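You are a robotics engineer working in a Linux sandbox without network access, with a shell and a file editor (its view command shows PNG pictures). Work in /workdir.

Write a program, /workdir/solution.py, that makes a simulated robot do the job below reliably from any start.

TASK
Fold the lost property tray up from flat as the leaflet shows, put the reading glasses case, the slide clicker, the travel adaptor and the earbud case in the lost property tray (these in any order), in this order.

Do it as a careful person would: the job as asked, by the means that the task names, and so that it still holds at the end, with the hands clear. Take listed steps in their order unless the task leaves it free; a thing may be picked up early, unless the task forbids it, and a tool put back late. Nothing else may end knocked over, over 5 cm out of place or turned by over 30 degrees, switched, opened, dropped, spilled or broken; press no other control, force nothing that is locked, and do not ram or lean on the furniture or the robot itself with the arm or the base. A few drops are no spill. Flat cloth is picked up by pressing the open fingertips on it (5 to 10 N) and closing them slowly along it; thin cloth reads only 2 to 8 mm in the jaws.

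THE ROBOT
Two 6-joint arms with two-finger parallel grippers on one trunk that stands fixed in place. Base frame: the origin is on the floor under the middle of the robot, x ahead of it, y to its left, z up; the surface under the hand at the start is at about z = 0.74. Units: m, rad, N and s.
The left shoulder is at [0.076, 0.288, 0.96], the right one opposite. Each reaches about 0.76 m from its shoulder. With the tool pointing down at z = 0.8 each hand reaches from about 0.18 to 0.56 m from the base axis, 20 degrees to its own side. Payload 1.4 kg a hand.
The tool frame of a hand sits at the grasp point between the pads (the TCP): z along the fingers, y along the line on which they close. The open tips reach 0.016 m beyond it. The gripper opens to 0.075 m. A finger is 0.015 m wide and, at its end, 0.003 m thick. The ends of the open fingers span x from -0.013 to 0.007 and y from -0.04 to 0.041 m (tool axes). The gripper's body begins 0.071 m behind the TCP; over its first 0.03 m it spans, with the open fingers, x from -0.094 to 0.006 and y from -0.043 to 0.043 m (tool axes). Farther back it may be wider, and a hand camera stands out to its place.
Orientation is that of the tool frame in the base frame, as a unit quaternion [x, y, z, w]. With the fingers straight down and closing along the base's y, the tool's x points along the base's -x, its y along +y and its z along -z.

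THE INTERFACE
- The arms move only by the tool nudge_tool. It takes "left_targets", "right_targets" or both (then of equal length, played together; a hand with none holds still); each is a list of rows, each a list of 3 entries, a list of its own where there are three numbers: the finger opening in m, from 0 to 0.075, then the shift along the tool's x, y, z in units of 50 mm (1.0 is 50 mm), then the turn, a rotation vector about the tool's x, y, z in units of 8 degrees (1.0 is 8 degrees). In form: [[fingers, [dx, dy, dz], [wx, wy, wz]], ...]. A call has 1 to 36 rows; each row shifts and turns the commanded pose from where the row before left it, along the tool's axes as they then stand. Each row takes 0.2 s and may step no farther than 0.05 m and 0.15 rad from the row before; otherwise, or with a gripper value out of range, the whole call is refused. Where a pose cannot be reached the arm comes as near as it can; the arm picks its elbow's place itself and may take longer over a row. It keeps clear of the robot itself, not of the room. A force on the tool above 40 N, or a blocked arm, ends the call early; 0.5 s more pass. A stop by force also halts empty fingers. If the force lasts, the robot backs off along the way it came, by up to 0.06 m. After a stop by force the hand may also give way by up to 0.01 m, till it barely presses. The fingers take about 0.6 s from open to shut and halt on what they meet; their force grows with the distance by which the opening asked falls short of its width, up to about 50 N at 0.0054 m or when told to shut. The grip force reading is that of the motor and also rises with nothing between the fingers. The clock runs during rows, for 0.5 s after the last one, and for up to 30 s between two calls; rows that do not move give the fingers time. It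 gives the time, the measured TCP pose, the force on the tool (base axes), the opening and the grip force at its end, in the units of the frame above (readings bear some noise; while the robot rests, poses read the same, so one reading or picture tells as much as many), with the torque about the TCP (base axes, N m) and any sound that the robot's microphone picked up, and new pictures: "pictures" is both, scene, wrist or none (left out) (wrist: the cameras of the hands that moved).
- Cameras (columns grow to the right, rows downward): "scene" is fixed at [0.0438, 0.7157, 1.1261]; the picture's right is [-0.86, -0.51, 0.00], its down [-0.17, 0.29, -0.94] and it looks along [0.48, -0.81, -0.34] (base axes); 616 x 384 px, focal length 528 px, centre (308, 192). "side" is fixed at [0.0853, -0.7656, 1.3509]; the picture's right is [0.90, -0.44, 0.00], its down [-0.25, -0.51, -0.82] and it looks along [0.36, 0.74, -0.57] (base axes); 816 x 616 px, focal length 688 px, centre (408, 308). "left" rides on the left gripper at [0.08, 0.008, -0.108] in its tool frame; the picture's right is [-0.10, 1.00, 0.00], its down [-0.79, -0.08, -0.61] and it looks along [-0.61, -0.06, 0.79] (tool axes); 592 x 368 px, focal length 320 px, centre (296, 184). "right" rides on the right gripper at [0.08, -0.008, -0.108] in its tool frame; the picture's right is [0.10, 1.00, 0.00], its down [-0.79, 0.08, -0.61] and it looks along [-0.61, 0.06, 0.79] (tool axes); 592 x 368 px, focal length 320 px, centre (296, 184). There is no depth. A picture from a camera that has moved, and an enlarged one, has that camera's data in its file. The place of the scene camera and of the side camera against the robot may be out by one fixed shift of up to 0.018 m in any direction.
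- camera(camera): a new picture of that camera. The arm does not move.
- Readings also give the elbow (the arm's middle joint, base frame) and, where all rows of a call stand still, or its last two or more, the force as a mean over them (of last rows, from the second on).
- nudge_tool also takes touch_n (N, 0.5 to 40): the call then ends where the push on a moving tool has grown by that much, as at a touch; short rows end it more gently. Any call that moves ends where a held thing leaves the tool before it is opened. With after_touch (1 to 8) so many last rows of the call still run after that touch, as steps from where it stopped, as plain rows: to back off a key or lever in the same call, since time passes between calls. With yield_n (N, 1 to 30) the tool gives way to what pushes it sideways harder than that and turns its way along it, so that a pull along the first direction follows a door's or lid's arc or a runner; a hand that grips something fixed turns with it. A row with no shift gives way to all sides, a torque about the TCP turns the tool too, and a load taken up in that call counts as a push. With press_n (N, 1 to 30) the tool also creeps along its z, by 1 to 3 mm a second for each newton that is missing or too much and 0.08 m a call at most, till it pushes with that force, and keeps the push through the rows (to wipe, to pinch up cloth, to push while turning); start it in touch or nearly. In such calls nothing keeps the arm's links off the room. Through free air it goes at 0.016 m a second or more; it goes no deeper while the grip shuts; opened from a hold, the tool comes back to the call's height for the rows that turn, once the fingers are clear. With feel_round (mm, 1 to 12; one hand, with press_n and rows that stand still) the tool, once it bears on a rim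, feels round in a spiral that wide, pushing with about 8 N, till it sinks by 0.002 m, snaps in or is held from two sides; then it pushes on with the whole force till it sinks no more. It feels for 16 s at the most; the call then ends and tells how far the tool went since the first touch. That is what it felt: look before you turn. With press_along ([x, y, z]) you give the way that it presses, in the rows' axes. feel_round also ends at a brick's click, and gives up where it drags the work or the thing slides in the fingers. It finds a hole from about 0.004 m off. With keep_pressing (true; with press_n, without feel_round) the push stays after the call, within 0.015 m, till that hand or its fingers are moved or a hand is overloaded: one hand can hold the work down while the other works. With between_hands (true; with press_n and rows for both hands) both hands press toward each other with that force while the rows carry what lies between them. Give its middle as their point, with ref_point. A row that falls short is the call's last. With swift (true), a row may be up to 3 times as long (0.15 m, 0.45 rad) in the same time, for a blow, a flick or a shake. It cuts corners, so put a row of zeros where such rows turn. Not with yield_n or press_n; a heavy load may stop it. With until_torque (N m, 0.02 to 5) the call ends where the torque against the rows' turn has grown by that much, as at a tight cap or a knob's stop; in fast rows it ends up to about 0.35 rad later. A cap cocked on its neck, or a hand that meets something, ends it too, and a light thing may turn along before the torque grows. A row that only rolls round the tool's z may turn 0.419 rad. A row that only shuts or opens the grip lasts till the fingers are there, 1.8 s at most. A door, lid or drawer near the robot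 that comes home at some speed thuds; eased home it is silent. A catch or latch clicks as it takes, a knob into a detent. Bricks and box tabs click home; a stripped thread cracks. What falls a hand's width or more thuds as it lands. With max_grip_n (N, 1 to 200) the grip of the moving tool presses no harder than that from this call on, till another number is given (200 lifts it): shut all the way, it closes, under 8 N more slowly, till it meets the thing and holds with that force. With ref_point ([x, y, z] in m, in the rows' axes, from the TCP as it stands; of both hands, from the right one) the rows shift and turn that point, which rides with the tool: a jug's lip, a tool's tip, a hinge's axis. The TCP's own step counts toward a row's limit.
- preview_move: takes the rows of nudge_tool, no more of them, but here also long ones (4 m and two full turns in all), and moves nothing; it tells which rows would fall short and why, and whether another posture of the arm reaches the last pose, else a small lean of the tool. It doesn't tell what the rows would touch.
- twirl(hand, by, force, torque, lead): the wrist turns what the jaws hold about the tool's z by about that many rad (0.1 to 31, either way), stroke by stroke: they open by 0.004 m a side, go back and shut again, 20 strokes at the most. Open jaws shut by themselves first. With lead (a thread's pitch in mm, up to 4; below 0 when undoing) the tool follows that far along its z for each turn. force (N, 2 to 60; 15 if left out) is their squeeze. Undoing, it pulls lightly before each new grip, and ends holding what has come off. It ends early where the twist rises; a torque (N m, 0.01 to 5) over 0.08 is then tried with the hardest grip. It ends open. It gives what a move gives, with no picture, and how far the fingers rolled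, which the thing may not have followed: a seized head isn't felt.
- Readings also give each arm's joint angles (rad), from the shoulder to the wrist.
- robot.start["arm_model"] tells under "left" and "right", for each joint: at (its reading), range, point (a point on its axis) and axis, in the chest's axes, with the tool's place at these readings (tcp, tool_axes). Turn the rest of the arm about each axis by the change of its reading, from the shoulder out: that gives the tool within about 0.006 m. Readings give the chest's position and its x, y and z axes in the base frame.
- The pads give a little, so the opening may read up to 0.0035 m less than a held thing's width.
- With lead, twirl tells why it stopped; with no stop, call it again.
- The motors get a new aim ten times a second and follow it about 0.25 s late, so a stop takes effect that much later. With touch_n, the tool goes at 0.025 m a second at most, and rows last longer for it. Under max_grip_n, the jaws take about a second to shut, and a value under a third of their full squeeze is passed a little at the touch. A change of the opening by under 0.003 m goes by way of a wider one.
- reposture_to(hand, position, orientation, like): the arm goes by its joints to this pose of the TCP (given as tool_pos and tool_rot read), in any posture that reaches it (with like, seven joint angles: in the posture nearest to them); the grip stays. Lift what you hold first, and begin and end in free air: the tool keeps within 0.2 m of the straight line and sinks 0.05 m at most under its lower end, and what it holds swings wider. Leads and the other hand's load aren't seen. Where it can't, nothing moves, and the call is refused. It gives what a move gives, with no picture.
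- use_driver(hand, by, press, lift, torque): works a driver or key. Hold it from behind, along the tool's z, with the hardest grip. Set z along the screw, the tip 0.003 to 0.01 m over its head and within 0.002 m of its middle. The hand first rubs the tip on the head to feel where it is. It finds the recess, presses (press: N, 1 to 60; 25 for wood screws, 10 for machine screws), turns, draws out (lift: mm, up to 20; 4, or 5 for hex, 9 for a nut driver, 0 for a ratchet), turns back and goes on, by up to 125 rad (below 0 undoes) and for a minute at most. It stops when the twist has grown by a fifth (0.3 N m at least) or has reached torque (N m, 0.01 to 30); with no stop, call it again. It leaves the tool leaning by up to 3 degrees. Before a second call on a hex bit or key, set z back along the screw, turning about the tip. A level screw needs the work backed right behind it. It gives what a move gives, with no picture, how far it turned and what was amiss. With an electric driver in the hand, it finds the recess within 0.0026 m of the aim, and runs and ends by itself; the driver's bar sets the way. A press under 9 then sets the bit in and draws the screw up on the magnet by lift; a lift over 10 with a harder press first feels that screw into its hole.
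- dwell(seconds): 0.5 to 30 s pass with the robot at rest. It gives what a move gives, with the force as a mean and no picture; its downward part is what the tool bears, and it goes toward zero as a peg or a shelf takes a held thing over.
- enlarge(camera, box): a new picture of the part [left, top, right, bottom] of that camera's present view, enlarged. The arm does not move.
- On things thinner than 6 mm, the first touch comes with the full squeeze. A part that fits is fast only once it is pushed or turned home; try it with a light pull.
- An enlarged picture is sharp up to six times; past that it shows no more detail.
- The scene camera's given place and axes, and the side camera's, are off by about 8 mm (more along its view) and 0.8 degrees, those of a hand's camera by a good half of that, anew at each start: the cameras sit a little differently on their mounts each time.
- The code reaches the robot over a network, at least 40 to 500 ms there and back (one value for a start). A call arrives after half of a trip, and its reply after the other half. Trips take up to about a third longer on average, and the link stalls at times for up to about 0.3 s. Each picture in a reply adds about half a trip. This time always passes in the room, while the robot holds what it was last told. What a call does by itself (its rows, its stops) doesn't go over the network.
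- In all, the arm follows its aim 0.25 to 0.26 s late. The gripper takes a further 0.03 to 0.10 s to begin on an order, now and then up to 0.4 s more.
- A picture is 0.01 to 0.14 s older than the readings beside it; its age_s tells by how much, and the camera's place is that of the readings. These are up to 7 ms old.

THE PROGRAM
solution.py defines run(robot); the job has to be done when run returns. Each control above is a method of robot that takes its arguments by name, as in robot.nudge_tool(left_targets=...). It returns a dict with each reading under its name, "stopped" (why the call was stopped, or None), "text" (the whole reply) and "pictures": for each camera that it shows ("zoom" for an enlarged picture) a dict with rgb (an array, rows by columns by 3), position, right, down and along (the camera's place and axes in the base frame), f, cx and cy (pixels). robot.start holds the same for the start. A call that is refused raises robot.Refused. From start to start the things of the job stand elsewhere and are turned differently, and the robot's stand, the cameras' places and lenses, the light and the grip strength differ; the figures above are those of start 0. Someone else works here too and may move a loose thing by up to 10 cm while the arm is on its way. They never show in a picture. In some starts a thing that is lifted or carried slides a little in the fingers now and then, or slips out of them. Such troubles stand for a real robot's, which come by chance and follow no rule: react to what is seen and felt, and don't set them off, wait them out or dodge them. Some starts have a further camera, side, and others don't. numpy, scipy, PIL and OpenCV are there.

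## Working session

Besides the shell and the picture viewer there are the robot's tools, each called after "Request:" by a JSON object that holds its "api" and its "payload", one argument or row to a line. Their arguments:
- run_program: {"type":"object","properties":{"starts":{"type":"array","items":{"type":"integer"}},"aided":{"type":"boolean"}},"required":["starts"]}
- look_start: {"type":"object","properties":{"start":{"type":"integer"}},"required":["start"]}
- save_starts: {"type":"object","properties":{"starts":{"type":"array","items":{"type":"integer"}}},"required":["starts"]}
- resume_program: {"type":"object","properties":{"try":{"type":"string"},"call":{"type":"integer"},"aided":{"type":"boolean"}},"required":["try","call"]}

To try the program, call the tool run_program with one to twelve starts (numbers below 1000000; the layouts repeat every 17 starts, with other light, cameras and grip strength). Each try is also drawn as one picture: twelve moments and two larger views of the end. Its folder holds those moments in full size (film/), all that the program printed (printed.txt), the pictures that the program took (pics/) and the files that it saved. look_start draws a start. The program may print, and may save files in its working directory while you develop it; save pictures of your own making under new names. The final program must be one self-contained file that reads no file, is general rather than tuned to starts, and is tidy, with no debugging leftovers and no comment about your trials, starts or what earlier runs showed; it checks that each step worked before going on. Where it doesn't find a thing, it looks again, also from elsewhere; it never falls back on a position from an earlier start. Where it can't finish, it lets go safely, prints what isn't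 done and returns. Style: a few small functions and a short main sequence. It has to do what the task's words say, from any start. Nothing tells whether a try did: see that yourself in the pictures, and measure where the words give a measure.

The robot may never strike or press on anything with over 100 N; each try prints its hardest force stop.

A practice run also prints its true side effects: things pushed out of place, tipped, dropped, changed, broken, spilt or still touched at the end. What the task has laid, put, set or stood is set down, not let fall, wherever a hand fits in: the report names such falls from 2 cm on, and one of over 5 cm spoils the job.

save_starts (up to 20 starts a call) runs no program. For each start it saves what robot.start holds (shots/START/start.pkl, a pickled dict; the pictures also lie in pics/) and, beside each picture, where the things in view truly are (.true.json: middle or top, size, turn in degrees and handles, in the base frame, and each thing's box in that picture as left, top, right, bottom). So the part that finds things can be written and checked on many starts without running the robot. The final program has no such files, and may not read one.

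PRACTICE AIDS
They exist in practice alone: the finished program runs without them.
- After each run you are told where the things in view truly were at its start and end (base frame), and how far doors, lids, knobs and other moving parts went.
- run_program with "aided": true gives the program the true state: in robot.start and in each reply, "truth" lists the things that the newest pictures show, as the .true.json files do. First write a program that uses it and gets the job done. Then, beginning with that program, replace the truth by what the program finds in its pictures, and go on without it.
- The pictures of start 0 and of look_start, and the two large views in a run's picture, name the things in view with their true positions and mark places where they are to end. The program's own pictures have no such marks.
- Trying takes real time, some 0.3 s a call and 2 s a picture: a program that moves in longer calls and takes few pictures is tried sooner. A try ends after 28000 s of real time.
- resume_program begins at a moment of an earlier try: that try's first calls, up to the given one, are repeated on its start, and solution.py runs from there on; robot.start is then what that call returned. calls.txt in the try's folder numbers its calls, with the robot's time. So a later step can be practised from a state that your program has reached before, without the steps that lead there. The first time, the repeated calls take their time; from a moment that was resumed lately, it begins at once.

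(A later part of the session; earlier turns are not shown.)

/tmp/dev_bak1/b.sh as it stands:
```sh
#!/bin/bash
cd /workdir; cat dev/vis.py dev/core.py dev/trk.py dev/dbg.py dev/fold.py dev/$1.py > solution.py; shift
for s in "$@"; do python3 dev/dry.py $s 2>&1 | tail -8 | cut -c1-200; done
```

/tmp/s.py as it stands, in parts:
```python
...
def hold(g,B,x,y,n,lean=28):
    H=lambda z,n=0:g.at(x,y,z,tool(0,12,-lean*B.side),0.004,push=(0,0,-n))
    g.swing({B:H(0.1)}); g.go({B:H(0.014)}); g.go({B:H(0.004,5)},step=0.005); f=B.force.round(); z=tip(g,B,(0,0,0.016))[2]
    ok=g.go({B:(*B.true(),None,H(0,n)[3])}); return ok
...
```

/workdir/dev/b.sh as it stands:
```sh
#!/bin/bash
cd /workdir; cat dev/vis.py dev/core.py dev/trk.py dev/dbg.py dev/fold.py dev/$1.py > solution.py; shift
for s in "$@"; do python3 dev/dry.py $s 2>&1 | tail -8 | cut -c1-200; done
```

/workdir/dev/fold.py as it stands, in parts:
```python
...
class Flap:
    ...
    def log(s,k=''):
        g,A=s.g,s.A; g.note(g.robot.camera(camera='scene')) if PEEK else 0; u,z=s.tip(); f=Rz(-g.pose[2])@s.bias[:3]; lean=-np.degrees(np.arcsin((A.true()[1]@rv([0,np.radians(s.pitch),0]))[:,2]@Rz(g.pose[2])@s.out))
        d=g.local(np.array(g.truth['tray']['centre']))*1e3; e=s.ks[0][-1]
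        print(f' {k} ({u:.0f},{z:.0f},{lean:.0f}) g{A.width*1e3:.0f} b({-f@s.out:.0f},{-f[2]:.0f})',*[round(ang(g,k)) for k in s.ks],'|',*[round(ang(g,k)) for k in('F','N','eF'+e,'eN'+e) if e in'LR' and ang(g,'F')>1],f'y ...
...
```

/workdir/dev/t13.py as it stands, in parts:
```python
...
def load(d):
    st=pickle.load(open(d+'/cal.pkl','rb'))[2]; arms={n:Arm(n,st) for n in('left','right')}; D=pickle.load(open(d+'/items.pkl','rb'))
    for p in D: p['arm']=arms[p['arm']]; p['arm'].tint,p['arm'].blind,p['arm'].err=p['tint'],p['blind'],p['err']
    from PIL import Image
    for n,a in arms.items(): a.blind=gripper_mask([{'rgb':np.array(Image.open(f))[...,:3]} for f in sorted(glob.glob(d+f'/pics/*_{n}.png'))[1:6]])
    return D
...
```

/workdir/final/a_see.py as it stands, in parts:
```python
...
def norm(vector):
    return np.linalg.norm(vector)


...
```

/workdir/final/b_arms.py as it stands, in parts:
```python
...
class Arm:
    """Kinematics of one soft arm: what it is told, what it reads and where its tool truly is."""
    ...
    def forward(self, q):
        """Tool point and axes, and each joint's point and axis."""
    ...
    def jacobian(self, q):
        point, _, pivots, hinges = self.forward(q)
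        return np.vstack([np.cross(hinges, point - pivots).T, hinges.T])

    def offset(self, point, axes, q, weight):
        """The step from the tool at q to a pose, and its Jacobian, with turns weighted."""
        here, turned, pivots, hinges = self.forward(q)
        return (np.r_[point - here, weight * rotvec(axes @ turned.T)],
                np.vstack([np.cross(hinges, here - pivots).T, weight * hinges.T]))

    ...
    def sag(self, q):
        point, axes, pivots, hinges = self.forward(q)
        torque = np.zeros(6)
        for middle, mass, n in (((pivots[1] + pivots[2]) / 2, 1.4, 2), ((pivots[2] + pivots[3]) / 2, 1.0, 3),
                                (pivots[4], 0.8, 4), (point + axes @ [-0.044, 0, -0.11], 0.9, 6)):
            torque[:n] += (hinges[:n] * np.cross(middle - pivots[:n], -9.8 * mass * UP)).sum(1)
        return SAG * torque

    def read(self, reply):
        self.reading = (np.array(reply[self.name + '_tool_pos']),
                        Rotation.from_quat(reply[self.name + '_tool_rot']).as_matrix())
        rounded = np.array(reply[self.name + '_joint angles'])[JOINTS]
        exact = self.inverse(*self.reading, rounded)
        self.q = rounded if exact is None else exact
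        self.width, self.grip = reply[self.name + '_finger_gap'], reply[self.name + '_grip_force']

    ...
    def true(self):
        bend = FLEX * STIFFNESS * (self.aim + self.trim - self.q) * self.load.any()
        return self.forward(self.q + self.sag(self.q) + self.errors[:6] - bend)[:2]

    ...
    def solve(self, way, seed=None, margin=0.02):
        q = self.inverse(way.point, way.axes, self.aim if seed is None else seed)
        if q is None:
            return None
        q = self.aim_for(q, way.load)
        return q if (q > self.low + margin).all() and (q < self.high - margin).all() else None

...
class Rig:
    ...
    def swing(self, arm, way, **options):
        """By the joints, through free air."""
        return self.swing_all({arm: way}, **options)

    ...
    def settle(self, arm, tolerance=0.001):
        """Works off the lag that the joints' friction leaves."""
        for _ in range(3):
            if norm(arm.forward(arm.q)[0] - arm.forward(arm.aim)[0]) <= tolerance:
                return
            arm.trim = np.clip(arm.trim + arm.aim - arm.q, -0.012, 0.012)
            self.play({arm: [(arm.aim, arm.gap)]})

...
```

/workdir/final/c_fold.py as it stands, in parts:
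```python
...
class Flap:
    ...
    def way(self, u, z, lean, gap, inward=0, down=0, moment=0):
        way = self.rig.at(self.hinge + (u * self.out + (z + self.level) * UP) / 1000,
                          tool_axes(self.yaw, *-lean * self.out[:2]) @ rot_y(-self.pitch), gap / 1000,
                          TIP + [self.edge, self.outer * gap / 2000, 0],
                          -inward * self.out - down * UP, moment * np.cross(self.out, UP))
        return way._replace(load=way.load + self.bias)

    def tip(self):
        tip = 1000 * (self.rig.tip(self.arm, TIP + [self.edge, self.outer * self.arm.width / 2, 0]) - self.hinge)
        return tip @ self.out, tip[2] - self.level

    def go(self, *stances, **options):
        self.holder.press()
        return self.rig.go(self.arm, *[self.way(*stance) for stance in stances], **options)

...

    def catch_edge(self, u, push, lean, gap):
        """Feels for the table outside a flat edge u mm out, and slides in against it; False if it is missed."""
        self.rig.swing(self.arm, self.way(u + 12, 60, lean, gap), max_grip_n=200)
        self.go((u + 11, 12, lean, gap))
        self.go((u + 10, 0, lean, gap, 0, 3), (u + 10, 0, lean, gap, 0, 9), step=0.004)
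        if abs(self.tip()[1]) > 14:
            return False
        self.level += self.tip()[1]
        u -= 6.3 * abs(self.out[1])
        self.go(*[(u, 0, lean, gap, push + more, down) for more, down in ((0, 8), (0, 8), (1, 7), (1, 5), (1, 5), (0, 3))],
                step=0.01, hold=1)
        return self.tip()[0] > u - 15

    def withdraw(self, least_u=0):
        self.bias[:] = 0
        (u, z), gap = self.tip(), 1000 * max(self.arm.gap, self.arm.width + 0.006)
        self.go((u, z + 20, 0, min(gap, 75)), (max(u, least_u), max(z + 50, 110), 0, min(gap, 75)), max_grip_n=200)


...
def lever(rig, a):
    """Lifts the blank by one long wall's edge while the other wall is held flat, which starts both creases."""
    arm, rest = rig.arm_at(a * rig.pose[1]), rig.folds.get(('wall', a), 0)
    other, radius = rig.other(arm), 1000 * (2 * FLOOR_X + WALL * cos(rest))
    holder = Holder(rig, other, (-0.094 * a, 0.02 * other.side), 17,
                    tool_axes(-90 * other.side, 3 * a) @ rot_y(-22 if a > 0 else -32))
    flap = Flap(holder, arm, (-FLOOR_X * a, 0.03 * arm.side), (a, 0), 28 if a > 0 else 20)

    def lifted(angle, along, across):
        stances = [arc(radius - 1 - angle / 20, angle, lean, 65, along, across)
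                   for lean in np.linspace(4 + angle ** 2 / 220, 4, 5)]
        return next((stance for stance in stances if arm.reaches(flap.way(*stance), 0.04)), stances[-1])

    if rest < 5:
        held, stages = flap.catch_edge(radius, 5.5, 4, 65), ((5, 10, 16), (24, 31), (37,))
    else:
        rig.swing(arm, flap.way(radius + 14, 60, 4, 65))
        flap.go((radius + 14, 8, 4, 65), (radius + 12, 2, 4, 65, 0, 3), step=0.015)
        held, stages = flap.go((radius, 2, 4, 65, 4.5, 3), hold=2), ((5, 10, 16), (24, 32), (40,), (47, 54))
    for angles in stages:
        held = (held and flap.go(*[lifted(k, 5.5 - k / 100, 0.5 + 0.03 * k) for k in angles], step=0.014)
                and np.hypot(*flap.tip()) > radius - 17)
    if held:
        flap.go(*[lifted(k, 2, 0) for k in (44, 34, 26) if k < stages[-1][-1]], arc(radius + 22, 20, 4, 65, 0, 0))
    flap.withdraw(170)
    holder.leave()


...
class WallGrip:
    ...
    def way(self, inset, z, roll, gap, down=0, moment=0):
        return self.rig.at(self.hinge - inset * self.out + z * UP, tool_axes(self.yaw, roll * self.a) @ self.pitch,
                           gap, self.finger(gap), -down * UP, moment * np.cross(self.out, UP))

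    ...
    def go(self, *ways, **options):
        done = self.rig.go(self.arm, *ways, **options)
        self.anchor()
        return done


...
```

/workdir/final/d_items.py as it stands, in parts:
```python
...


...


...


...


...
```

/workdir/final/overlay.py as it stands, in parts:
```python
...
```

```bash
    grip.go(grip.way(0.008, 0.004, 0, gap, 8), step=0.01)
    grip.go(grip.lean(0, gap, 19, 0.003))
    if rig.stops > stops:
        return False
    gaps = np.linspace(gap, span - 0.0048, int((gap - span + 0.0048) / 0.0033) + 1)[1:]
    grip.go(*[grip.lean(0, k, 19, 0.003, width=k) for k in gaps], hold=2, max_grip_n=10)
    grip.go(grip.lean(0, 0, 19), hold=2, max_grip_n=11)
    return rig.stops == stops and (angle > 20 or arm.width > span - 0.007)


def roll_wall(grip, top, narrowest):
    """Rolls the hand about its inner fingertip, which carries the wall's edge up."""
    upright = grip.axes
    for start in range(0, top, 15):
        rolls = np.unique(np.minimum(start + np.arange(2.5, 16, 2.5), top))
        ways = [grip.lean(k, 0, 19 - min(k / 4, 9), -0.005 - 0.0002 * k, 1, axes=upright) for k in rolls]
        squeeze = min(10 + rolls[-1] / 5, 15 + rolls[-1] / 100)
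        if not grip.go(*ways, turn=0.08, hold=1, max_grip_n=squeeze) or grip.arm.width < narrowest:
            return


def release_wall(grip):
    roll = max(grip.roll(), 0)
    grip.go(grip.lean(-0.3 * roll, OPEN, min(12, -grip.arm.load[2]), width=0.07), turn=0.13, hold=1, max_grip_n=200)
    grip.go(grip.lean(-0.4 * roll, OPEN, 3))
    grip.rig.rise(grip.arm, 0.06, OPEN)


def pinch_wall(grip):
    """Shuts the fingers till the wall lies flat between them."""
    for _ in range(5):
        if 0.007 < grip.arm.width < 0.045:
            grip.go(grip.lean(0, 0, 12, -0.005, width=grip.arm.width - 0.006), hold=2, max_grip_n=26)
    return 0.001 < grip.arm.width < 0.01


def overfold_wall(grip, top):
    """Folds the pinched wall far past upright and holds it there, since the card springs back."""
    upright, roll = grip.way(0, 0, 0, 0).axes, grip.roll()
    while 20 < top and roll < top:
        roll = min(roll + 16, top)
        if not grip.go(grip.lean(roll, 0, 12, -0.042 - 0.00035 * roll, axes=upright), turn=0.07, max_grip_n=200):
            top, roll = roll - 8, roll - 16
    grip.rig.robot.dwell(seconds=15 if grip.a > 0 else 30)
    grip.go(grip.lean(10, 0, 8, -0.02, axes=upright), grip.lean(-10, 0, 4, axes=upright))
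    grip.go(grip.way(0.02, 0.012, -5, 0.05), hold=2, max_grip_n=200)
    grip.rig.rise(grip.arm, 0.06)


def raise_wall(rig, arm, a):
    grip, x = WallGrip(rig, arm, a), 0.39 if a > 0 else max(0.41, rig.bounds[0] + 0.118)
    for _ in range(10):
        centre(rig, arm, x, 0.013)
        angle = wall_angle(grip)
        if angle > 73:
            return
        top = next((k for k in range(62 if a > 0 else 48, 30, -2)
                    if arm.solve(grip.way(0, 0.003, k, 0, 14, 0.7)) is not None), 30)
        held = seize_wall(grip, angle)
        if held:
            roll_wall(grip, top, 0.044 if angle < 17 else 0.02)
        if held and angle > 27 and pinch_wall(grip):
            overfold_wall(grip, top)
        else:
            release_wall(grip)
    raise Failed('a long wall does not stay up')


def raise_long_walls(rig):
    start_walls(rig)
    arm = rig.arm_at(rig.pose[1])
    raise_wall(rig, arm, 1)
    raise_wall(rig, arm, -1)
    rig.home(arm)


# ---------------------------------------------------------------- the ears

def end_x(rig):
    return max(0.405, rig.bounds[0] + 0.1)


def fold_ear(rig, arm, ear):
    """Pinches an ear and swings it in, well past square; False if the fingers did not get it."""
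    a, side, start, wall = ear[1], arm.side, rig.folds.get(ear, 0), max(rig.folds['wall', ear[1]], 50)
    splay, last = 0.038 * cos(wall) / sin(wall), start + 8

    def way(angle, gap, z=0.03, out=0):
        return rig.at((a * (FLOOR_X + out - 0.055 * sin(angle)), side * (0.12 + 0.055 * cos(angle)), z),
                      tool_axes(side * np.clip(a * (angle - 90), -100, 78)), gap)

    rig.swing(arm, way(start, 0.05, 0.12, splay))
    done = (rig.go(arm, way(start, 0.05, out=splay), hold=1) and rig.go(arm, way(last, 0, out=splay / 2), hold=4)
            and 0.001 < arm.width < 0.007)
    if done:
        done = rig.go(arm, *[way(angle, 0) for angle in np.linspace(last, 152, 9)[1:]], turn=0.13)
        rig.go(arm, *[way(angle, 0) for angle in (130, 110, 88)], turn=0.13)
        last, rig.folds[ear] = 88, 75
    rig.go(arm, way(last, 0.03, out=splay / 2), hold=1)
    rig.go(arm, way(last, 0.03, 0.11))
    return done


def fold_ear_pair(rig, arm):
    ears, other = [('ear', a, arm.side) for a in (-1, 1)], rig.other(arm)
    for angles in ((0,), (0, 40, 75), (75,), (0,), (0, 40, 75)):
        look(rig, arm, ears, [(angle,) * len(ears) for angle in angles])
        centre(rig, arm, end_x(rig), 0.025)
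        stops, holder = rig.stops, Holder(rig, other, (0, 0.045 * other.side), 13)
        while ears and rig.stops == stops and fold_ear(rig, arm, ears[0]):
            ears.pop(0)
        holder.leave()
        if not ears:
            return
    raise Failed('an ear does not fold in')


def fold_ears(rig):
    for arm in rig.arms:
        fold_ear_pair(rig, arm)


# ---------------------------------------------------------------- the end walls

def tip_onto_end(rig, arm):
    """Tips the tray by its near wall onto the end flap, so that the flap's edge stays a little off the table."""
    def way(z, gap):
        return rig.at((-0.079, arm.side * (0.083 + z / 7), z), tool_axes(-90 * arm.side) @ rot_y(-8), gap)

    rig.swing(arm, way(0.09, 0.045), max_grip_n=200)
    if rig.go(arm, way(0.018, 0.045), hold=1) and rig.go(arm, way(0.018, 0), hold=4) and 0.001 < arm.width < 0.007:
        (point, axes), pivot = arm.true(), rig.world(0, arm.side * FLOOR_Y, 0)
        hinge = rot_z(rig.pose[2]) @ [-arm.side, 0, 0]
        for angles, hold in (((0, 8, 16, 22), 2), ((12, 6, 3, 1, 0), 1)):
            rig.go(arm, *[Way(pivot + rot(hinge * np.radians(k)) @ (point - pivot), rot(hinge * np.radians(k)) @ axes,
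                              0, min(k, 15) * np.r_[-0.55 * UP, 0.035 * hinge]) for k in angles], turn=0.06, hold=hold)
    rig.go(arm, Way(*arm.true(), 0.03), hold=2)
    rig.rise(arm, 0.08)
    rig.folds['outer', arm.side] = 4


def buckle_end(flap):
    """Lifts the end by its edge and folds it back at the wall's top; False if the edge gets away."""
    if not flap.catch_edge(116, 6, 10, 60):
        return False
    flap.hinge += flap.out * (flap.tip()[0] - 114.5) / 1000
    for stances, least in (((arc(113, 9, 10, 60, 6.5, 1), arc(112, 16, 10, 60, 6.5, 0.5)), 100),
                           ((arc(108, 22, 10, 60, 6.5, 0), arc(101, 27, 8, 60, 6.5, -0.5)), 86)):
        if not flap.go(*stances, step=0.01) or np.hypot(*flap.tip()) < least:
            return False
    flap.go((66, 50, 4, 60, 3, 2), step=0.01)
    flap.go((48, 52, 6, 60, 3, 3), step=0.01)
    flap.go((35, 43, 10, 60, 2, 4), step=0.01, hold=3)
    flap.go((50, 56, 8, 60), (66, 58, 8, 60), (100, 52, 25, 50), (94, 20, 42, 36))
    return True


def raise_end(flap):
    """Wedges a fingertip under the end wall and stands it up against the ears."""
    flap.go((72, 3, 42, 36), (69, 0, 42, 36, 0, 6), step=0.01)
    flap.go((57, 0, 42, 36, 5, 4), (57, 0, 42, 36, 6, 2), step=0.01, hold=1)
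    flap.go(arc(58, 10, 42, 36, 6, 2), arc(57, 22, 42, 44, 5, 3), step=0.01)
    flap.go(arc(55, 34, 40, 54, 3, 3), arc(53, 48, 34, 60, 0, 3), step=0.012)
    flap.follow(arc(52, 68, 22, 60, 0, 2.5), (6, 50, 6, 62, 2.5), tolerance=0.003, limit=1.5)
    flap.bias[:] = 0
    flap.go((30, 62, 4, 62), (62, 75, 4, 70), (70, 122, 4, 70))


def roll_inner_wall(flap):
    """Pushes the inner wall over the ears and down with the inner finger; False if that does not reach the floor."""
    def inner(u, z, inward=0, down=0, gap=54):
        return u + gap, z, 0, gap, inward, down, down * gap / 1000

    flap.pitch = 10
    flap.go(inner(70, 118), inner(70, 82), inner(30, 82))
    flap.go(inner(-4, 80, 0.7, 0.7), inner(-27, 65, 0.5, 2), step=0.015)
    flap.follow(inner(-37, 49, 0, 4, 46), tolerance=0.003, limit=2)
    flap.follow(inner(-36, 35, 0, 5, 41), inner(-34, 18, 0, 5, 38), limit=3)
    flap.go(inner(-33, 3, 0, 5, 37), hold=2, step=0.01)
    return flap.tip()[1] < 14


def squeeze_end(flap):
    """Shuts the fingers on the end's two walls; False if they do not lie together."""
    for _ in range(2):
        gaps = [gap for gap in (32, 27, 22) if gap < 1000 * flap.arm.width] + [18]
        if flap.go(*[(3, 3, 0, gap, 0, 3, 0.25) for gap in gaps], hold=1):
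            break
    for _ in range(2):
        if flap.go((3, 3, 0, 0, 0, 3, 0.1), hold=5):
            break
    flap.bias[:] = 0
    return 0.006 < flap.arm.width < 0.012


def seat_tabs(flap, clicks):
    """Pinches the end and draws it down till both tabs have clicked, then presses its top flat."""
    rig, middle = flap.rig, flap.tip()[0] - 500 * flap.arm.width
    for z, squeeze in ((28, 24), (22, 7), (14, 14), (30, 10), (20, 19), (26, 7), (16, 10), (34, 14)):
        if rig.clicks >= clicks + 2:
            break
        flap.go((middle + 9, 6, 0, 18), hold=2, max_grip_n=200)
        flap.follow((middle + 9, z, 0, 18))
        flap.go((middle, z, 0, 0), hold=7, max_grip_n=squeeze)
        for down in (14, 19, 23, 27):
            if rig.clicks < clicks + 2:
                flap.go((middle, z - 5, 0, 0, 0, down), hold=2, step=0.004)
        flap.go((middle, z - 5, 0, 0, 0, 3))
        flap.bias[:] = 0
        flap.go((middle + 9, z - 5, 0, 18), hold=2, max_grip_n=200)
    if rig.clicks < clicks + 2:
        return False
    flap.go((middle + 9, 8, 0, 18), hold=2)
    flap.go((middle + 9, 70, 0, 18))
    flap.go((middle - 1, 66, 0, 1), hold=2)
    flap.follow((middle - 1, 62, 0, 1), tolerance=0.002, tries=4)
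    flap.go((middle - 1, 55, 0, 1, 0, 3), step=0.005, hold=1)
    flap.go((middle - 1, 52, 0, 1, 0, 22), step=0.005, hold=2)
    flap.go((middle - 1, 60, 0, 1))
    return True


def lock_end(flap):
    clicks = flap.rig.clicks
    for _ in range(3):
        locked = roll_inner_wall(flap) and squeeze_end(flap) and seat_tabs(flap, clicks)
        flap.withdraw()
        if locked:
            return
    raise Failed('the tabs of an end wall do not click')


def fold_end(rig, arm):
    creases, other = [(part, arm.side) for part in ('outer', 'top', 'inner')], rig.other(arm)
    for attempt in range(5):
        if attempt == 2:
            clear_way(rig)
        look(rig, arm, creases[:1], [(0,), (8,)])
        centre(rig, arm, end_x(rig), 0.025)
        tip_onto_end(rig, arm)
        holder = Holder(rig, other, (0, 0.045 * other.side), 16)
        flap = Flap(holder, arm, (0, FLOOR_Y * arm.side), (0, arm.side))
        if buckle_end(flap):
            raise_end(flap)
            lock_end(flap)
            rig.folds.update(zip(creases, (90, 88, 92)))
            return holder.leave()
        flap.withdraw()
        holder.leave()
    raise Failed('an end wall does not lift')


def fold_ends(rig):
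    for arm in rig.arms:
        fold_end(rig, arm)


E
cat > final/d_items.py <<'E'
# ---------------------------------------------------------------- the things

# A hold is the array (x, y, z, yaw, pitch, roll) of a hand on a thing; z is the height of the thing's bottom.
LIFT = np.array([0, 0, 1.0, 0, 0, 0])
CARRY_HEIGHT = 0.085
FOUND = 0.3


def holding(hold, gap=None, down=0):
    x, y, z, yaw, pitch, roll = hold
    return Way(np.array([x, y, TABLE + z + 0.02 + 0.035 * abs(sin(roll))]),
               rot_z(yaw) @ rot(np.radians([roll, -pitch, 0])) @ DOWN, gap, np.r_[-down * UP, 0, 0, 0])


def peering(hold, name):
    """Above a hold and so far behind it that the whole thing is in the picture."""
    back = ITEMS[name].size[0] / 2 - 0.025 + 0.0011 * max(hold[4], 0)
    return holding(hold + [-back * cos(hold[3]), -back * sin(hold[3]), 0.09, 0, 0, 0], OPEN)


def bearing(arm, spot):
    return np.degrees(np.arctan2(*(spot[:2] - arm.pivots[1][:2])[::-1]))


def within_reach(arm, hold):
    return arm.reaches(holding(hold)) and arm.reaches(holding(hold + CARRY_HEIGHT * LIFT))


def in_tray(rig, spot):
    return (np.abs(rig.local(np.r_[spot[:2], 0])[:2]) < [FLOOR_X - 0.008, FLOOR_Y - 0.015]).all()


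def choose_hold(rig, arm, name):
    """The easiest hold across a thing's width."""
    x, y, turn = spot = rig.spots[name]
    z, ahead, easy = 2 * HALF_CARD * in_tray(rig, spot), bearing(arm, spot), 20 if x > 0.5 else 10
    holds = [np.array([x, y, z, yaw, pitch, roll]) for yaw in turn + np.array([-180, 0, 180]) if abs(yaw) < 150
             for pitch in (-10, 0, 10, 20, 30, 40, 50) for roll in (0, 8, -8, 16, -16, 24, -24)]
    for hold in sorted(holds, key=lambda h: abs(h[3] - ahead) / 8 + abs(h[4] - easy) + 2.5 * abs(h[5])):
        if within_reach(arm, hold) and arm.reaches(peering(hold, name), 0.03):
            return hold
    raise Failed(f'the {name} is out of reach')


def sight(rig, name, spot, half):
    """Looks for a thing round a spot; True if it is there."""
    arm = rig.arm_at(spot[1])
    rig.home(rig.other(arm))
    pic = rig.photo(arm, safe_view(arm, np.r_[spot[:2], TABLE], 0.28, bearing(arm, spot)))
    score, seen = candidates([pic], name, spot[:2], (half, half), on_card=in_tray(rig, spot))[0]
    if score > FOUND:
        rig.spots[name] = seen
    return score > FOUND


def search(rig, name, sides):
    """Tries the likeliest places in the pictures of both sides, and then the tray."""
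    places = [place for arm, pics in zip(rig.arms, sides)
              for place in candidates(pics, name, (0.47, 0.33 * arm.side), (0.3, 0.33), count=3)]
    for score, spot in sorted(places, key=lambda place: -place[0]):
        if score > 0.1 and sight(rig, name, spot, 0.04):
            return True
    return sight(rig, name, rig.pose, 0.12)


def find(rig, name):
    """Brings a thing's spot up to date."""
    if name in rig.spots and sight(rig, name, rig.spots[name], 0.13):
        return
    for _ in range(2):
        rig.home()
        if search(rig, name, [side_views(rig, arm) for arm in rig.arms]):
            return
    raise Failed(f'the {name} was not found')


def holds_item(arm, name):
    return min(ITEMS[name].size) - 0.008 < arm.width < ITEMS[name].size[1] + 0.008


def aim_at(rig, arm, name):
    """The hold on a thing as seen from just above it, or None if it is no longer there."""
    for _ in range(3):
        spot, hold = rig.spots[name], choose_hold(rig, arm, name)
        pic = rig.photo(arm, peering(hold, name))
        score, seen = candidates([pic], name, spot[:2], (0.05, 0.05), 0.002, 4, in_tray(rig, spot))[0]
        if score < FOUND:
            return None
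        rig.spots[name], turn = seen, (seen[2] - spot[2] + 90) % 180 - 90
        if norm(seen[:2] - spot[:2]) < 0.016 and abs(turn) < 15:
            return hold + [*(seen[:2] - spot[:2]), 0, turn, 0, 0]
    return None


def lower(rig, arm, hold, tolerance, down=0):
    """Down to a hold; False if the hand is kept higher than that."""
    way = holding(hold, None, down)
    return rig.go(arm, way, step=0.012, hold=1) and arm.true()[0][2] < way.point[2] + tolerance


def open_and_rise(rig, arm):
    rig.go(arm, Way(*arm.true(), min(OPEN, arm.width + 0.011)), hold=3, max_grip_n=200)
    rig.rise(arm, max(0.02, TABLE + 0.13 - arm.goal[0][2]))


def pick(rig, arm, name):
    """Grips a thing and lifts it; gives the hold, or None with the hand empty and clear."""
    hold, (_, width, height) = aim_at(rig, arm, name), ITEMS[name].size
    if hold is None:
        return None
    rig.go(arm, holding(hold + 0.09 * LIFT, min(OPEN, width + 0.03)), holding(hold + (height + 0.012) * LIFT), hold=1)
    rig.settle(arm, 0.002)
    if lower(rig, arm, hold, 0.009) and rig.go(arm, holding(hold, 0), hold=6, max_grip_n=28) and holds_item(arm, name):
        rig.go(arm, holding(hold + CARRY_HEIGHT * LIFT), step=0.02)
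        if holds_item(arm, name):
            return hold
    open_and_rise(rig, arm)
    return None


def set_down(rig, arm, name, hold, place, entry=None):
    """Carries a held thing over and sets it down; False if it is lost on the way or meets something."""
    entry = place if entry is None else entry
    rig.go(arm, *[holding(way + CARRY_HEIGHT * LIFT) for way in np.linspace(hold, entry, 7)[1:]], step=0.02, hold=1)
    rig.settle(arm, 0.002)
    there = norm(arm.true()[0] - holding(entry + CARRY_HEIGHT * LIFT).point) < 0.015
    if (there and holds_item(arm, name) and lower(rig, arm, entry + 0.032 * LIFT, 0.012)
            and lower(rig, arm, place + 0.015 * LIFT, 0.012) and lower(rig, arm, place, 0.017, 3)):
        rig.spots[name] = place[[0, 1, 3]]
        open_and_rise(rig, arm)
        return True
    if holds_item(arm, name):
        rig.go(arm, Way(np.r_[arm.true()[0][:2], holding(place + CARRY_HEIGHT * LIFT).point[2]], arm.goal[1]))
    else:
        rig.spots[name] = np.r_[arm.true()[0][:2], 0]
        open_and_rise(rig, arm)
    return False


def swept(rig, points):
    """Which points of the table the blank, or a hand at its ends, may pass over in the folding."""
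    hit = np.zeros(points.shape[:-1], bool)
    for goal in (work_pose(rig, 0.39), work_pose(rig, lever_x(rig))):
        for pose in np.linspace(rig.pose, goal, 6):
            x, y = np.moveaxis(np.abs((points - pose[:2]) @ rot_z(pose[2])[:2, :2]), -1, 0)
            hit |= (x < 0.14) & (y < 0.205) | (x < 0.09) & (y < 0.245)
        hit |= (x < 0.07) & (y < 0.29)
    return hit


def footprint(name, spot, margin=0.0):
    half = np.array(ITEMS[name].size[:2]) / 2 + margin
    points = np.array([(u, v) for u in np.linspace(-1, 1, 41) for v in np.linspace(-1, 1, 21)])
    return points * half @ rot_z(spot[2])[:2, :2].T + spot[:2]


def free_place(rig, arm, name, pitch):
    """A hold on free table on the hand's side, away from the tray and the other things."""
    cell, corner, (near, right, left) = 0.005, np.array([0.15, -0.7]), rig.bounds
    grid = table_grid(corner, (110, 280), cell)[..., :2]
    x, y = grid[..., 0], grid[..., 1]
    taken = swept(rig, grid) | (x < near) | (y < right) | (y > left)
    for other, spot in rig.spots.items():
        cells = ((footprint(other, spot, 0.012) - corner) / cell).round().astype(int)
        taken[tuple(np.clip(cells, 0, np.array(taken.shape) - 1).T)] |= other != name
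    room = cell * cv2.distanceTransform(np.uint8(~taken), cv2.DIST_L2, 5)
    cost = 0.1 * np.hypot(x - 0.38, y - 0.38 * arm.side) - np.minimum(room, ITEMS[name].size[0] / 2 + 0.035)
    usable = (room > 0.04) & (x > 0.26) & (x < 0.52) & (y * arm.side > 0.2)
    for spot in grid[usable][np.argsort(cost[usable])][::3]:
        place = np.array([*spot, 0, bearing(arm, spot), pitch, 0])
        if within_reach(arm, place):
            return place
    raise Failed(f'there is no room to put the {name} aside')


def put_aside(rig, arm, name, hold):
    """Sets a held thing on free table or, failing that, back where it was taken from."""
    here = np.r_[arm.true()[0][:2], hold[2:]] if norm(arm.true()[0][:2] - hold[:2]) < 0.03 else None
    if here is None:
        rig.go(arm, holding(hold + CARRY_HEIGHT * LIFT), step=0.02)
    place = free_place(rig, arm, name, hold[4])
    if not set_down(rig, arm, name, hold, place) and holds_item(arm, name):
        if not set_down(rig, arm, name, place, hold) and holds_item(arm, name):
            raise Failed(f'the {name} cannot be set down')


def clear_way(rig):
    """Finds the table's edges and the things, and puts those aside that lie in the way of the folding."""
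    sides = [side_views(rig, arm) for arm in rig.arms]
    rig.bounds = table_bounds(sum(sides, []))
    for name in ITEMS:
        if not search(rig, name, sides):
            find(rig, name)
    for name in ITEMS:
        for _ in range(5):
            if not swept(rig, footprint(name, rig.spots[name])).any():
                break
            arm = rig.arm_at(rig.spots[name][1])
            rig.home()
            hold = pick(rig, arm, name)
            if hold is not None:
                put_aside(rig, arm, name, hold)
            find(rig, name)
    rig.home()
    look(rig, rig.arm_at(rig.pose[1]))


def tray_view(rig, arm):
    rig.home()
    pic = rig.photo(arm, safe_view(arm, rig.world(0, 0.04 * arm.side, 0), 0.28, -70 * arm.side))
    observe(rig, [pic], doubt=0.3)
    return pic


def stow(rig, name):
    """Sets one thing down at its place in the tray, going in where there is most room."""
    for _ in range(7):
        arm = rig.arm_at(rig.spots[name][1])
        tray_view(rig, arm)
        find(rig, name)
        hold = pick(rig, arm, name) if arm is rig.arm_at(rig.spots[name][1]) else None
        if hold is None:
            continue
        slot = np.array(ITEMS[name].slot)
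        place, entry = (np.r_[rig.world(*spot, 0)[:2], 2 * HALF_CARD, rig.pose[2] - 90 * arm.side, hold[4], 0]
                        for spot in (slot, slot * (0.6 if ITEMS[name].size[0] > 0.1 else 1)))
        if hold[4] <= 20 and within_reach(arm, place) and set_down(rig, arm, name, hold, place, entry):
            return
        if holds_item(arm, name):
            put_aside(rig, arm, name, hold)
    raise Failed(f'the {name} cannot be put in')


def missing_items(rig):
    """The things that neither hand's camera sees in the tray."""
    missing = list(ITEMS)
    for arm in rig.arms:
        pic = tray_view(rig, arm)
        for name in missing[:]:
            score, spot = candidates([pic], name, rig.pose[:2], (0.07, 0.11), on_card=True)[0]
            if score > FOUND and in_tray(rig, spot):
                missing.remove(name)
    return missing


def fill_tray(rig):
    missing = list(ITEMS)
    for _ in range(3):
        for name in missing:
            stow(rig, name)
        missing = missing_items(rig)
        if not missing:
            return
    raise Failed('not in the tray: ' + ', '.join(missing))


# ---------------------------------------------------------------- the job

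def let_go(rig):
    """Sets down whatever a hand holds, opens the fingers and takes the hands clear."""
    for arm in rig.arms:
        try:
            if arm.gap == 0 and arm.width > 0.015:
                point, axes = arm.true()
                rig.go(arm, Way(np.r_[point[:2], TABLE + 0.02], axes), step=0.01, touch_n=12)
            open_and_rise(rig, arm)
            rig.home(arm)
        except (Failed, rig.robot.Refused) as trouble:
            print(f'The {arm.name} hand is not clear: {trouble}')


STEPS = (('find the blank', survey),
         ('make room for the folding', clear_way),
         ('fold the long walls up', raise_long_walls),
         ('fold the ears in', fold_ears),
         ('fold the end walls up and lock them', fold_ends),
         ('put the things in the tray', fill_tray))


def run(robot):
    rig = Rig(robot)
    for i, (_, step) in enumerate(STEPS):
        try:
            step(rig)
        except (Failed, robot.Refused) as trouble:
            let_go(rig)
            print(f'Stopped: {trouble}. Not done:', '; '.join(label for label, _ in STEPS[i:]))
            return
    rig.home()
    print('The tray is folded and the four things are in it.')
E
cat > final/overlay.py <<'E'


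# ======== development overlay ========
import pickle, inspect, builtins, time as _time
np.set_printoptions(precision=3,suppress=True,linewidth=200)
LOG=open('log.txt','w'); TRUTH={}; CALLS=[0]; RIG=[None]
def log(*a): LOG.write(' '.join(map(str,a))+'\n'); LOG.flush()
def print(*a): log(*a); builtins.print(*a)
def where(): return '<'.join(f'{f.function}:{f.lineno}' for f in inspect.stack()[2:] if f.function not in('go','go_all','swing','swing_all','play','follow','run','<module>','run_path','w','f') and 'solution' in f.filename)[:60]
def note(r):
    for t in r.get('truth',[]): TRUTH[t['name'].replace('lost property tray','').strip() or 'tray']=t
class Count:
    def __init__(s,robot): s.robot=robot; s.start=robot.start; s.Refused=robot.Refused; note(s.start)
    def __getattr__(s,k):
        def f(**kw):
            CALLS[0]+=1; r=getattr(s.robot,k)(**kw); note(r)
            if r.get('heard'): log('  SOUND',r['heard'],where())
            short=[r[k] for k in r if 'out of reach' in k or 'short' in k]
            if r.get('stopped') or short: log('  STOP',CALLS[0],(r['stopped'] or '').split('): ')[-1][:45],str(short)[:50] if short else '',where())
            return r
        return f
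def tkey(k):
    flip=(TRUTH['tray']['yaw']-RIG[0].pose[2])%360>180; w=k.split()
    a={'back':'N','front':'F'} if not flip else {'back':'F','front':'N'}; b={'right':'L','left':'R'} if not flip else {'right':'R','left':'L'}
    if w[-1]=='ear': return 'e'+a[w[1]]+b[w[0]]
    if len(w)==2: return a[w[0]]
    return {'outer':'o','wall':'t','inner':'i'}[w[1]]+b[w[0]]
def state(only=''):
    if 'tray' not in TRUTH: return ''
    g=RIG[0]; t=TRUTH['tray']; d=g.local(np.array(t['centre']))*1000
    return ' '.join(sorted(f"{tkey(k)}={t['now']:.0f}" for k,t in TRUTH.items() if 'now' in t and abs(t['now'])>1.5 and tkey(k)[0] in (only or 'FNeoti')))+f" |{d[0]:.0f},{d[1]:.0f},{(t['yaw']-g.pose[2])%180-90:.0f}"+(f" tilt {t['tilt']}" if t['tilt'] else '')
def ckpt(name):
    g=RIG[0]; pickle.dump(({k:v for k,v in g.__dict__.items() if k not in('robot','reply','arms')},[a.__dict__ for a in g.arms],{k:v for k,v in g.robot.start.items() if k!='pictures'},CALLS[0]),open(name+'.pkl','wb'))
    log('CKPT',name,CALLS[0],f"t={g.reply['time_s']:.0f} real={_time.time()-T0:.0f}")
def resume(robot,path):
    d,arms,st,CALLS[0]=pickle.load(open(path,'rb')); now=robot.start; robot=Count(robot); robot.start=dict(st,pictures={}); g=Rig(robot); g.__dict__.update(d); RIG[0]=g
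    for a,k in zip(g.arms,arms): a.__dict__.update(k); a.read(now)
    return g
def trace(name,fmt):
    f=globals()[name]
    def w(*a,**k):
        r=f(*a,**k); m=fmt(r,*a)
        if m: log(m)
        return r
    globals()[name]=w
def off(name,s):
    t=TRUTH.get(name)
    return '' if not t else f"err({(s[0]-t['centre'][0])*1e3:.0f},{(s[1]-t['centre'][1])*1e3:.0f},{(s[2]-t['yaw']-90*(t['size'][1]>t['size'][0])+90)%180-90:.0f})"
W=lambda a:f'{a.width*1e3:.0f}'
T0=_time.time()
trace('calibrate',lambda r,g,p:f'CAL {r} {g.pose}')
trace('table_bounds',lambda r,p:f'table {np.round(r,3)}')
trace('candidates',lambda r,p,n,*a:len(r)==1 and (r[0][0]<0.45 or VERBOSE) and f' {n[:6]} {r[0][0]:.2f} {r[0][1]} {off(n,r[0][1])}')
trace('fit_tray',lambda r,*a:MISS.append(r[0]))
MISS=[]; VERBOSE=0
def _obs(r,g,*a):
    m=min(MISS); MISS.clear(); return m>0.07 and f'  miss {m:.2f} {where()[:30]}'
trace('observe',_obs)
trace('drag',lambda r,g,t:f'drag {t}')
trace('lever',lambda r,g,a:f'lever {a} x={g.pose[0]:.3f}')
trace('look',lambda r,g,arm,free=(),*a:NEAR in free and f" look N,F {[round(g.folds[k]) for k in free]} {state('FN')}")
trace('wall_angle',lambda r,p:f"wall {p.a} {r:.0f} x={p.rig.pose[0]:.3f} {state('FN')}")
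trace('seize_wall',lambda r,p,a:not r and f' seize failed {W(p.arm)}')
trace('pinch_wall',lambda r,p:not r and f' pinch failed {W(p.arm)}')
trace('fold_ear',lambda r,g,a,e:not r and f'ear failed {e}')
trace('buckle_end',lambda r,f:not r and f'buckle failed {np.round(f.tip())}')
trace('roll_inner_wall',lambda r,f:not r and f'roll failed {np.round(f.tip())}')
trace('squeeze_end',lambda r,f:not r and f'squeeze failed {W(f.arm)}')
trace('seat_tabs',lambda r,f,c:f'seat {r} {f.rig.clicks-c} call {CALLS[0]}')
trace('pick',lambda r,g,a,n:f'pick {n[:6]} {r} w{W(a)} g{a.grip} call {CALLS[0]}')
trace('set_down',lambda r,g,a,n,h,p,*e:f'down {n[:6]} {r} {p[:2]}')
trace('lower',lambda r,g,a,h,*k:(not r or VERBOSE) and f'  lower {r} {((a.true()[0]-holding(h).point)*1e3).round()}')
trace('search',lambda r,g,n,s:not r and f'search failed {n}')
trace('missing_items',lambda r,g:f'missing {r}')
def _step(label,f):
    def w(g):
        RIG[0]=g; f(g); ckpt(f.__name__)
        if TRUTH and f.__name__ not in('survey','clear_way'): g.picture('scene'); log(state())
    return label,w
STEPS=tuple(_step(*s) for s in STEPS); _run=run
def run(robot): _run(Count(robot))
E
cat > final/b.sh <<'E'
#!/bin/bash
# b.sh [overlay pieces...]: builds solution.py
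cd /workdir/final; cat a_see.py b_arms.py c_fold.py d_items.py > ../solution.py; for f in "$@"; do cat $f.py >> ../solution.py; done
E
chmod +x final/b.sh; final/b.sh; wc solution.py; awk 'length>120' solution.py; python3 -m pyflakes solution.py 2>&1 | head
```

```text
 1657  9910 75838 solution.py
        self.go(*[(u, 0, lean, gap, push + more, down) for more, down in ((0, 8), (0, 8), (1, 7), (1, 5), (1, 5), (0, 3))],
python3.13: No module named pyflakes
```

```bash
cd /workdir; python3 - <<'E'
p='/workdir/final/c_fold.py'; s=open(p).read()
a=s.index("    def catch_edge("); b=s.index("    def withdraw(")
s=s[:a]+'''    def catch_edge(self, u, margin, push, lean, gap):
        """Feels for the table outside a flat edge u mm out, and slides in against it; False if it is missed."""
        outside = u + margin
        self.rig.swing(self.arm, self.way(outside + 2, 60, lean, gap), max_grip_n=200)
        self.go((outside + 1, 12, lean, gap))
        self.go((outside, 0, lean, gap, 0, 3), (outside, 0, lean, gap, 0, 9), step=0.004)
        if abs(self.tip()[1]) > 14:
            return False
        self.level += self.tip()[1]
        pushes = zip(push + np.array([0, 0, 1, 1, 1, 0]), (8, 8, 7, 5, 5, 3))
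        self.go(*[(u, 0, lean, gap, inward, down) for inward, down in pushes], step=0.01, hold=1)
        return self.tip()[0] > u - 15

'''+s[b:]
s=s.replace("flap.catch_edge(radius, 5.5, 4, 65)","flap.catch_edge(radius, 10, 5.5, 4, 65)").replace("flap.catch_edge(116, 6, 10, 60)","flap.catch_edge(109.7, 16.3, 6, 10, 60)")
open(p,'w').write(s)
p='/workdir/final/d_items.py'; s=open(p).read()
s=s.replace("""    here = np.r_[arm.true()[0][:2], hold[2:]] if norm(arm.true()[0][:2] - hold[:2]) < 0.03 else None
    if here is None:
        rig.go(arm, holding(hold + CARRY_HEIGHT * LIFT), step=0.02)
""","")
s=s.replace("""        if hold[4] <= 20 and within_reach(arm, place) and set_down(rig, arm, name, hold, place, entry):
            return
        if holds_item(arm, name):
""","""        if hold[4] <= 20 and within_reach(arm, place):
            if set_down(rig, arm, name, hold, place, entry):
                return
            if holds_item(arm, name):
                carry(rig, arm, entry, hold)
        if holds_item(arm, name):
""")
s=s.replace('''def set_down(rig, arm, name, hold, place, entry=None):''','''def carry(rig, arm, hold, place):
    """From above one hold to above another; False if the hand does not get there."""
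    rig.go(arm, *[holding(way + CARRY_HEIGHT * LIFT) for way in np.linspace(hold, place, 7)[1:]], step=0.02, hold=1)
    rig.settle(arm, 0.002)
    return norm(arm.true()[0] - holding(place + CARRY_HEIGHT * LIFT).point) < 0.015


def set_down(rig, arm, name, hold, place, entry=None):''')
a=s.index("    rig.go(arm, *[holding(way + CARRY_HEIGHT * LIFT) for way in np.linspace(hold, entry"); b=s.index("            and lower(rig, arm, place + 0.015")
s=s[:a]+"    if (carry(rig, arm, hold, entry) and holds_item(arm, name) and lower(rig, arm, entry + 0.032 * LIFT, 0.012)\n"+s[b:]
open(p,'w').write(s)
E
cat > final/dry.py <<'E'
"""kinematic dry run of the final program: python3 final/dry.py [steps] STARTS"""
import sys,json,glob,pickle,os,inspect,numpy as np
from scipy.spatial.transform import Rotation as Rot
src=''.join(open(f'/workdir/final/{f}.py').read() for f in('a_see','b_arms','c_fold','d_items'))
EDGE={5:.305,12:.32,15:.31,13:.28}
def dry(n,which):
    G={}; exec(compile(src,'solution','exec'),G); st=pickle.load(open(f'/workdir/shots/{n}/start.pkl','rb')); T={}
    for f in glob.glob(f'/workdir/shots/{n}/pics/*.true.json'):
        for t in json.load(open(f))['things']: T[t['name']]=t
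    out=[]; pic=dict(st['pictures']['left']); w=lambda:'<'.join(f.function for f in inspect.stack()[2:] if f.filename=='solution' and f.function not in('go','go_all','swing','swing_all','line','play','follow','run'))[:30]
    class Fake:
        class Refused(Exception): pass
        start=st; n=0; dmin=(9,''); low=(9,'')
        def nudge_tool(s,**kw):
            s.n+=1; r=dict(st,stopped=None,pictures={k:dict(pic) for k in('left','right')}); A=[]
            for a in rig.arms:
                p,R,P,_=a.forward(a.aim); r[a.name+'_tool_pos']=p; r[a.name+'_tool_rot']=Rot.from_matrix(R).as_quat(); r[a.name+'_joint angles']=np.insert(a.aim,2,0); r[a.name+'_finger_gap']=max(a.gap,0.002)
                A.append(np.vstack([p+np.array([[0,0,0],[-0.02,0,-0.07],[-0.07,0,-0.07],[-0.044,0,-0.11],[-0.044,0,-0.16],[0.08,0,-0.108]])@R.T,P[3],P[4]]))
            rad=np.array([0.01,0.045,0.045,0.035,0.04,0.02,0.05,0.05]); d=(np.linalg.norm(A[0][:,None]-A[1][None],axis=2)-rad[:,None]-rad).min()
            if d<s.dmin[0]: s.dmin=(round(float(d),3),w())
            return r
        def camera(s,camera): return dict(pictures={camera:dict(pic)})
        def dwell(s,**k): pass
    F=Fake(); rig=G['Rig'](F); t=T['lost property tray']; Arm=G['Arm']
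    G['rough_pose']=lambda *a:np.r_[t['centre'][:2],t['yaw']%180-90]; G['calibrate']=lambda *a:True
    G['fit_tray']=lambda pics,pose,folds,free,r:(0.01,pose,{**folds,**{j:rig.folds.get(j,0)+(11 if rig.folds.get(j,0)<20 else 15) for j in free}})
    G['table_bounds']=lambda p:(EDGE.get(n,0.2),-0.55,0.55)
    def cand(pics,name,*a,**k): v=T[name]; return [(1,rig.spots.get(name,np.r_[v['centre'][:2],(v['yaw']+90*(v['size'][1]>v['size'][0])+90)%180-90]))]
    G['candidates']=cand; G['holds_item']=lambda a,n:a.gap==0; tr=Arm.true; Arm.true=lambda s:s.goal
    def wrap(name,after):
        f=G[name]; G[name]=lambda *a,**k:after(f(*a,**k),*a)
    wrap('squeeze_end',lambda r,*a:True); wrap('seat_tabs',lambda r,*a:True); wrap('seize_wall',lambda r,*a:True)
    wrap('set_down',lambda r,g,a,nm,h,p,*e:(out.append(f"{nm[:3]}({h[3]:.0f},{h[4]:.0f},{h[5]:.0f})"+('' if e else f'>{p[0]:.2f},{p[1]:.2f}')+('' if r else '!')),r)[1])
    wrap('safe_view',lambda r,a,*k:(out.append('NOVIEW '+w()) if abs(r.point[2]-0.96)<1e-9 else 0,r)[1])
    near=Arm.nearest
    def nr(s,way,seed):
        q=near(s,way,seed)
        if s.solve(way,seed) is None:
            k=q+s.sag(q)-(1/G['STIFFNESS']+G['FLEX'])*(s.jacobian(q).T@way.load); m=s.offset(way.point,way.axes,k,1)[0]
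            if np.linalg.norm(m[:3])>0.004 or np.linalg.norm(m[3:])>0.1: out.append(f'NEAR {w()} {np.linalg.norm(m[:3])*1e3:.0f}mm {np.degrees(np.linalg.norm(m[3:])):.0f}d')
        return q
    Arm.nearest=nr
    try:
        for i in which:
            if i==5 and 2 not in which: rig.pose=G['work_pose'](rig,G['end_x'](rig))
            G['STEPS'][i][1](rig)
    except G['Failed'] as e: out.append(f'FAILED {e}')
    print(n,F.n,F.dmin,*list(dict.fromkeys(out))[:14])
import builtins
for n in sys.argv[2:]:
    dry(int(n),[int(c) for c in sys.argv[1]])
E
sed -i 's/G\[.candidates.\]=cand; G\[.holds_item.\]=lambda a,n:a.gap==0; tr=Arm.true; Arm.true=lambda s:s.goal/G["candidates"]=cand; G["holds_item"]=lambda a,n:a.gap==0; Arm.true=lambda s:s.goal/' final/dry.py
(time python3 final/dry.py 012345 12 14) 2>&1 | tail -12 | cut -c1-700 & python3 final/dry.py 015 0 1 2 3 4 5 6 7 8 2>&1 | tail -12 | cut -c1-400; wait;  python3 final/dry.py 015 9 10 11 13 15 16 2>&1 | tail -12 | cut -c1-400
```

```text
12 490 (0.039, 'fold_ear<fold_ear_pair<fold_ea') tra(-59,10,0)>0.49,-0.39 rea(38,20,0) sli(-103,10,0) ear(-34,10,0) tra(-10,10,0)
14 479 (0.04, 'fold_ear<fold_ear_pair<fold_ea') rea(-48,10,0)>0.38,0.38 rea(17,10,0) sli(-37,10,0) ear(-8,10,0) tra(4,10,0)

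real	0m11.069s
user	0m10.532s
sys	0m0.110s
0 139 (0.148, 'photo<survey') rea(-31,20,0)>0.39,0.40 ear(-13,10,0)>0.45,0.31 rea(20,10,0) sli(42,50,0)>0.52,-0.42 sli(-16,20,0) ear(3,10,0) tra(41,10,0)
1 124 (0.157, 'carry<set_down<stow<fill_tray') rea(74,10,0)>0.38,0.38 sli(-1,10,0)>0.51,-0.40 rea(17,10,0) sli(-15,20,0) ear(-43,20,0) tra(29,10,0)
2 110 (0.164, 'photo<survey') ear(49,10,0)>0.31,0.48 rea(36,10,0) sli(33,20,0) ear(38,10,0) tra(34,10,0)
3 110 (0.175, 'photo<survey') sli(24,10,0)>0.44,-0.44 rea(63,20,0) sli(-22,10,0) ear(-68,10,0) tra(-43,10,0)
4 110 (0.194, 'carry<set_down<stow<fill_tray') rea(36,10,0)>0.42,0.39 rea(16,10,0) sli(30,10,0) ear(23,10,0) tra(-12,10,0)
5 138 (0.171, 'carry<set_down<stow<fill_tray') NOVIEW survey sli(-58,20,0)>0.39,-0.42 ear(-16,10,0)>0.36,0.41 tra(81,10,0)>0.51,-0.37 rea(-23,10,0) sli(-23,10,0) ear(22,10,0) tra(-11,20,0)
6 96 (0.148, 'photo<survey') rea(20,20,0) sli(85,20,-8) ear(48,10,0) tra(3,10,0)
7 96 (0.151, 'photo<survey') rea(0,20,0) sli(47,10,0) ear(-16,10,0) tra(-52,10,0)
8 124 (0.16, 'carry<set_down<stow<fill_tray') sli(7,20,0)>0.40,-0.41 tra(-31,10,0)>0.28,-0.37 rea(57,10,0) sli(-21,10,0) ear(34,10,0) tra(-21,10,0)
9 96 (0.13, 'photo<survey') rea(55,10,0) sli(2,10,0) ear(92,10,0) tra(71,20,0)
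10 139 (0.136, 'photo<survey') sli(-42,10,0)>0.48,-0.46 ear(51,10,0)>0.38,0.38 rea(79,30,-16)>0.52,0.42 rea(17,20,0) sli(-22,10,0) ear(17,10,0) tra(-68,10,0)
11 97 (0.198, 'photo<survey') rea(95,10,0) sli(-106,10,0) ear(58,10,0) tra(-69,10,0)
13 110 (0.168, 'carry<set_down<stow<fill_tray') tra(19,10,0)>0.33,-0.38 rea(18,20,0) sli(-13,10,0) ear(41,20,0) tra(-20,10,0)
15 111 (0.158, 'carry<set_down<stow<fill_tray') rea(26,30,0)>0.41,0.43 rea(20,10,0) sli(26,20,0) ear(50,10,0) tra(16,10,0)
16 110 (0.16, 'photo<survey') rea(99,10,0)>0.39,0.43 rea(23,10,0) sli(14,20,0) ear(82,10,0) tra(-39,10,0)
```

```bash
cd /workdir; echo 'VERBOSE=1' > final/verbose.py; final/b.sh overlay verbose; python3 -c "exec(open('solution.py').read().replace('log.txt','/tmp/log.txt'))"
```

```text
(no output)
```

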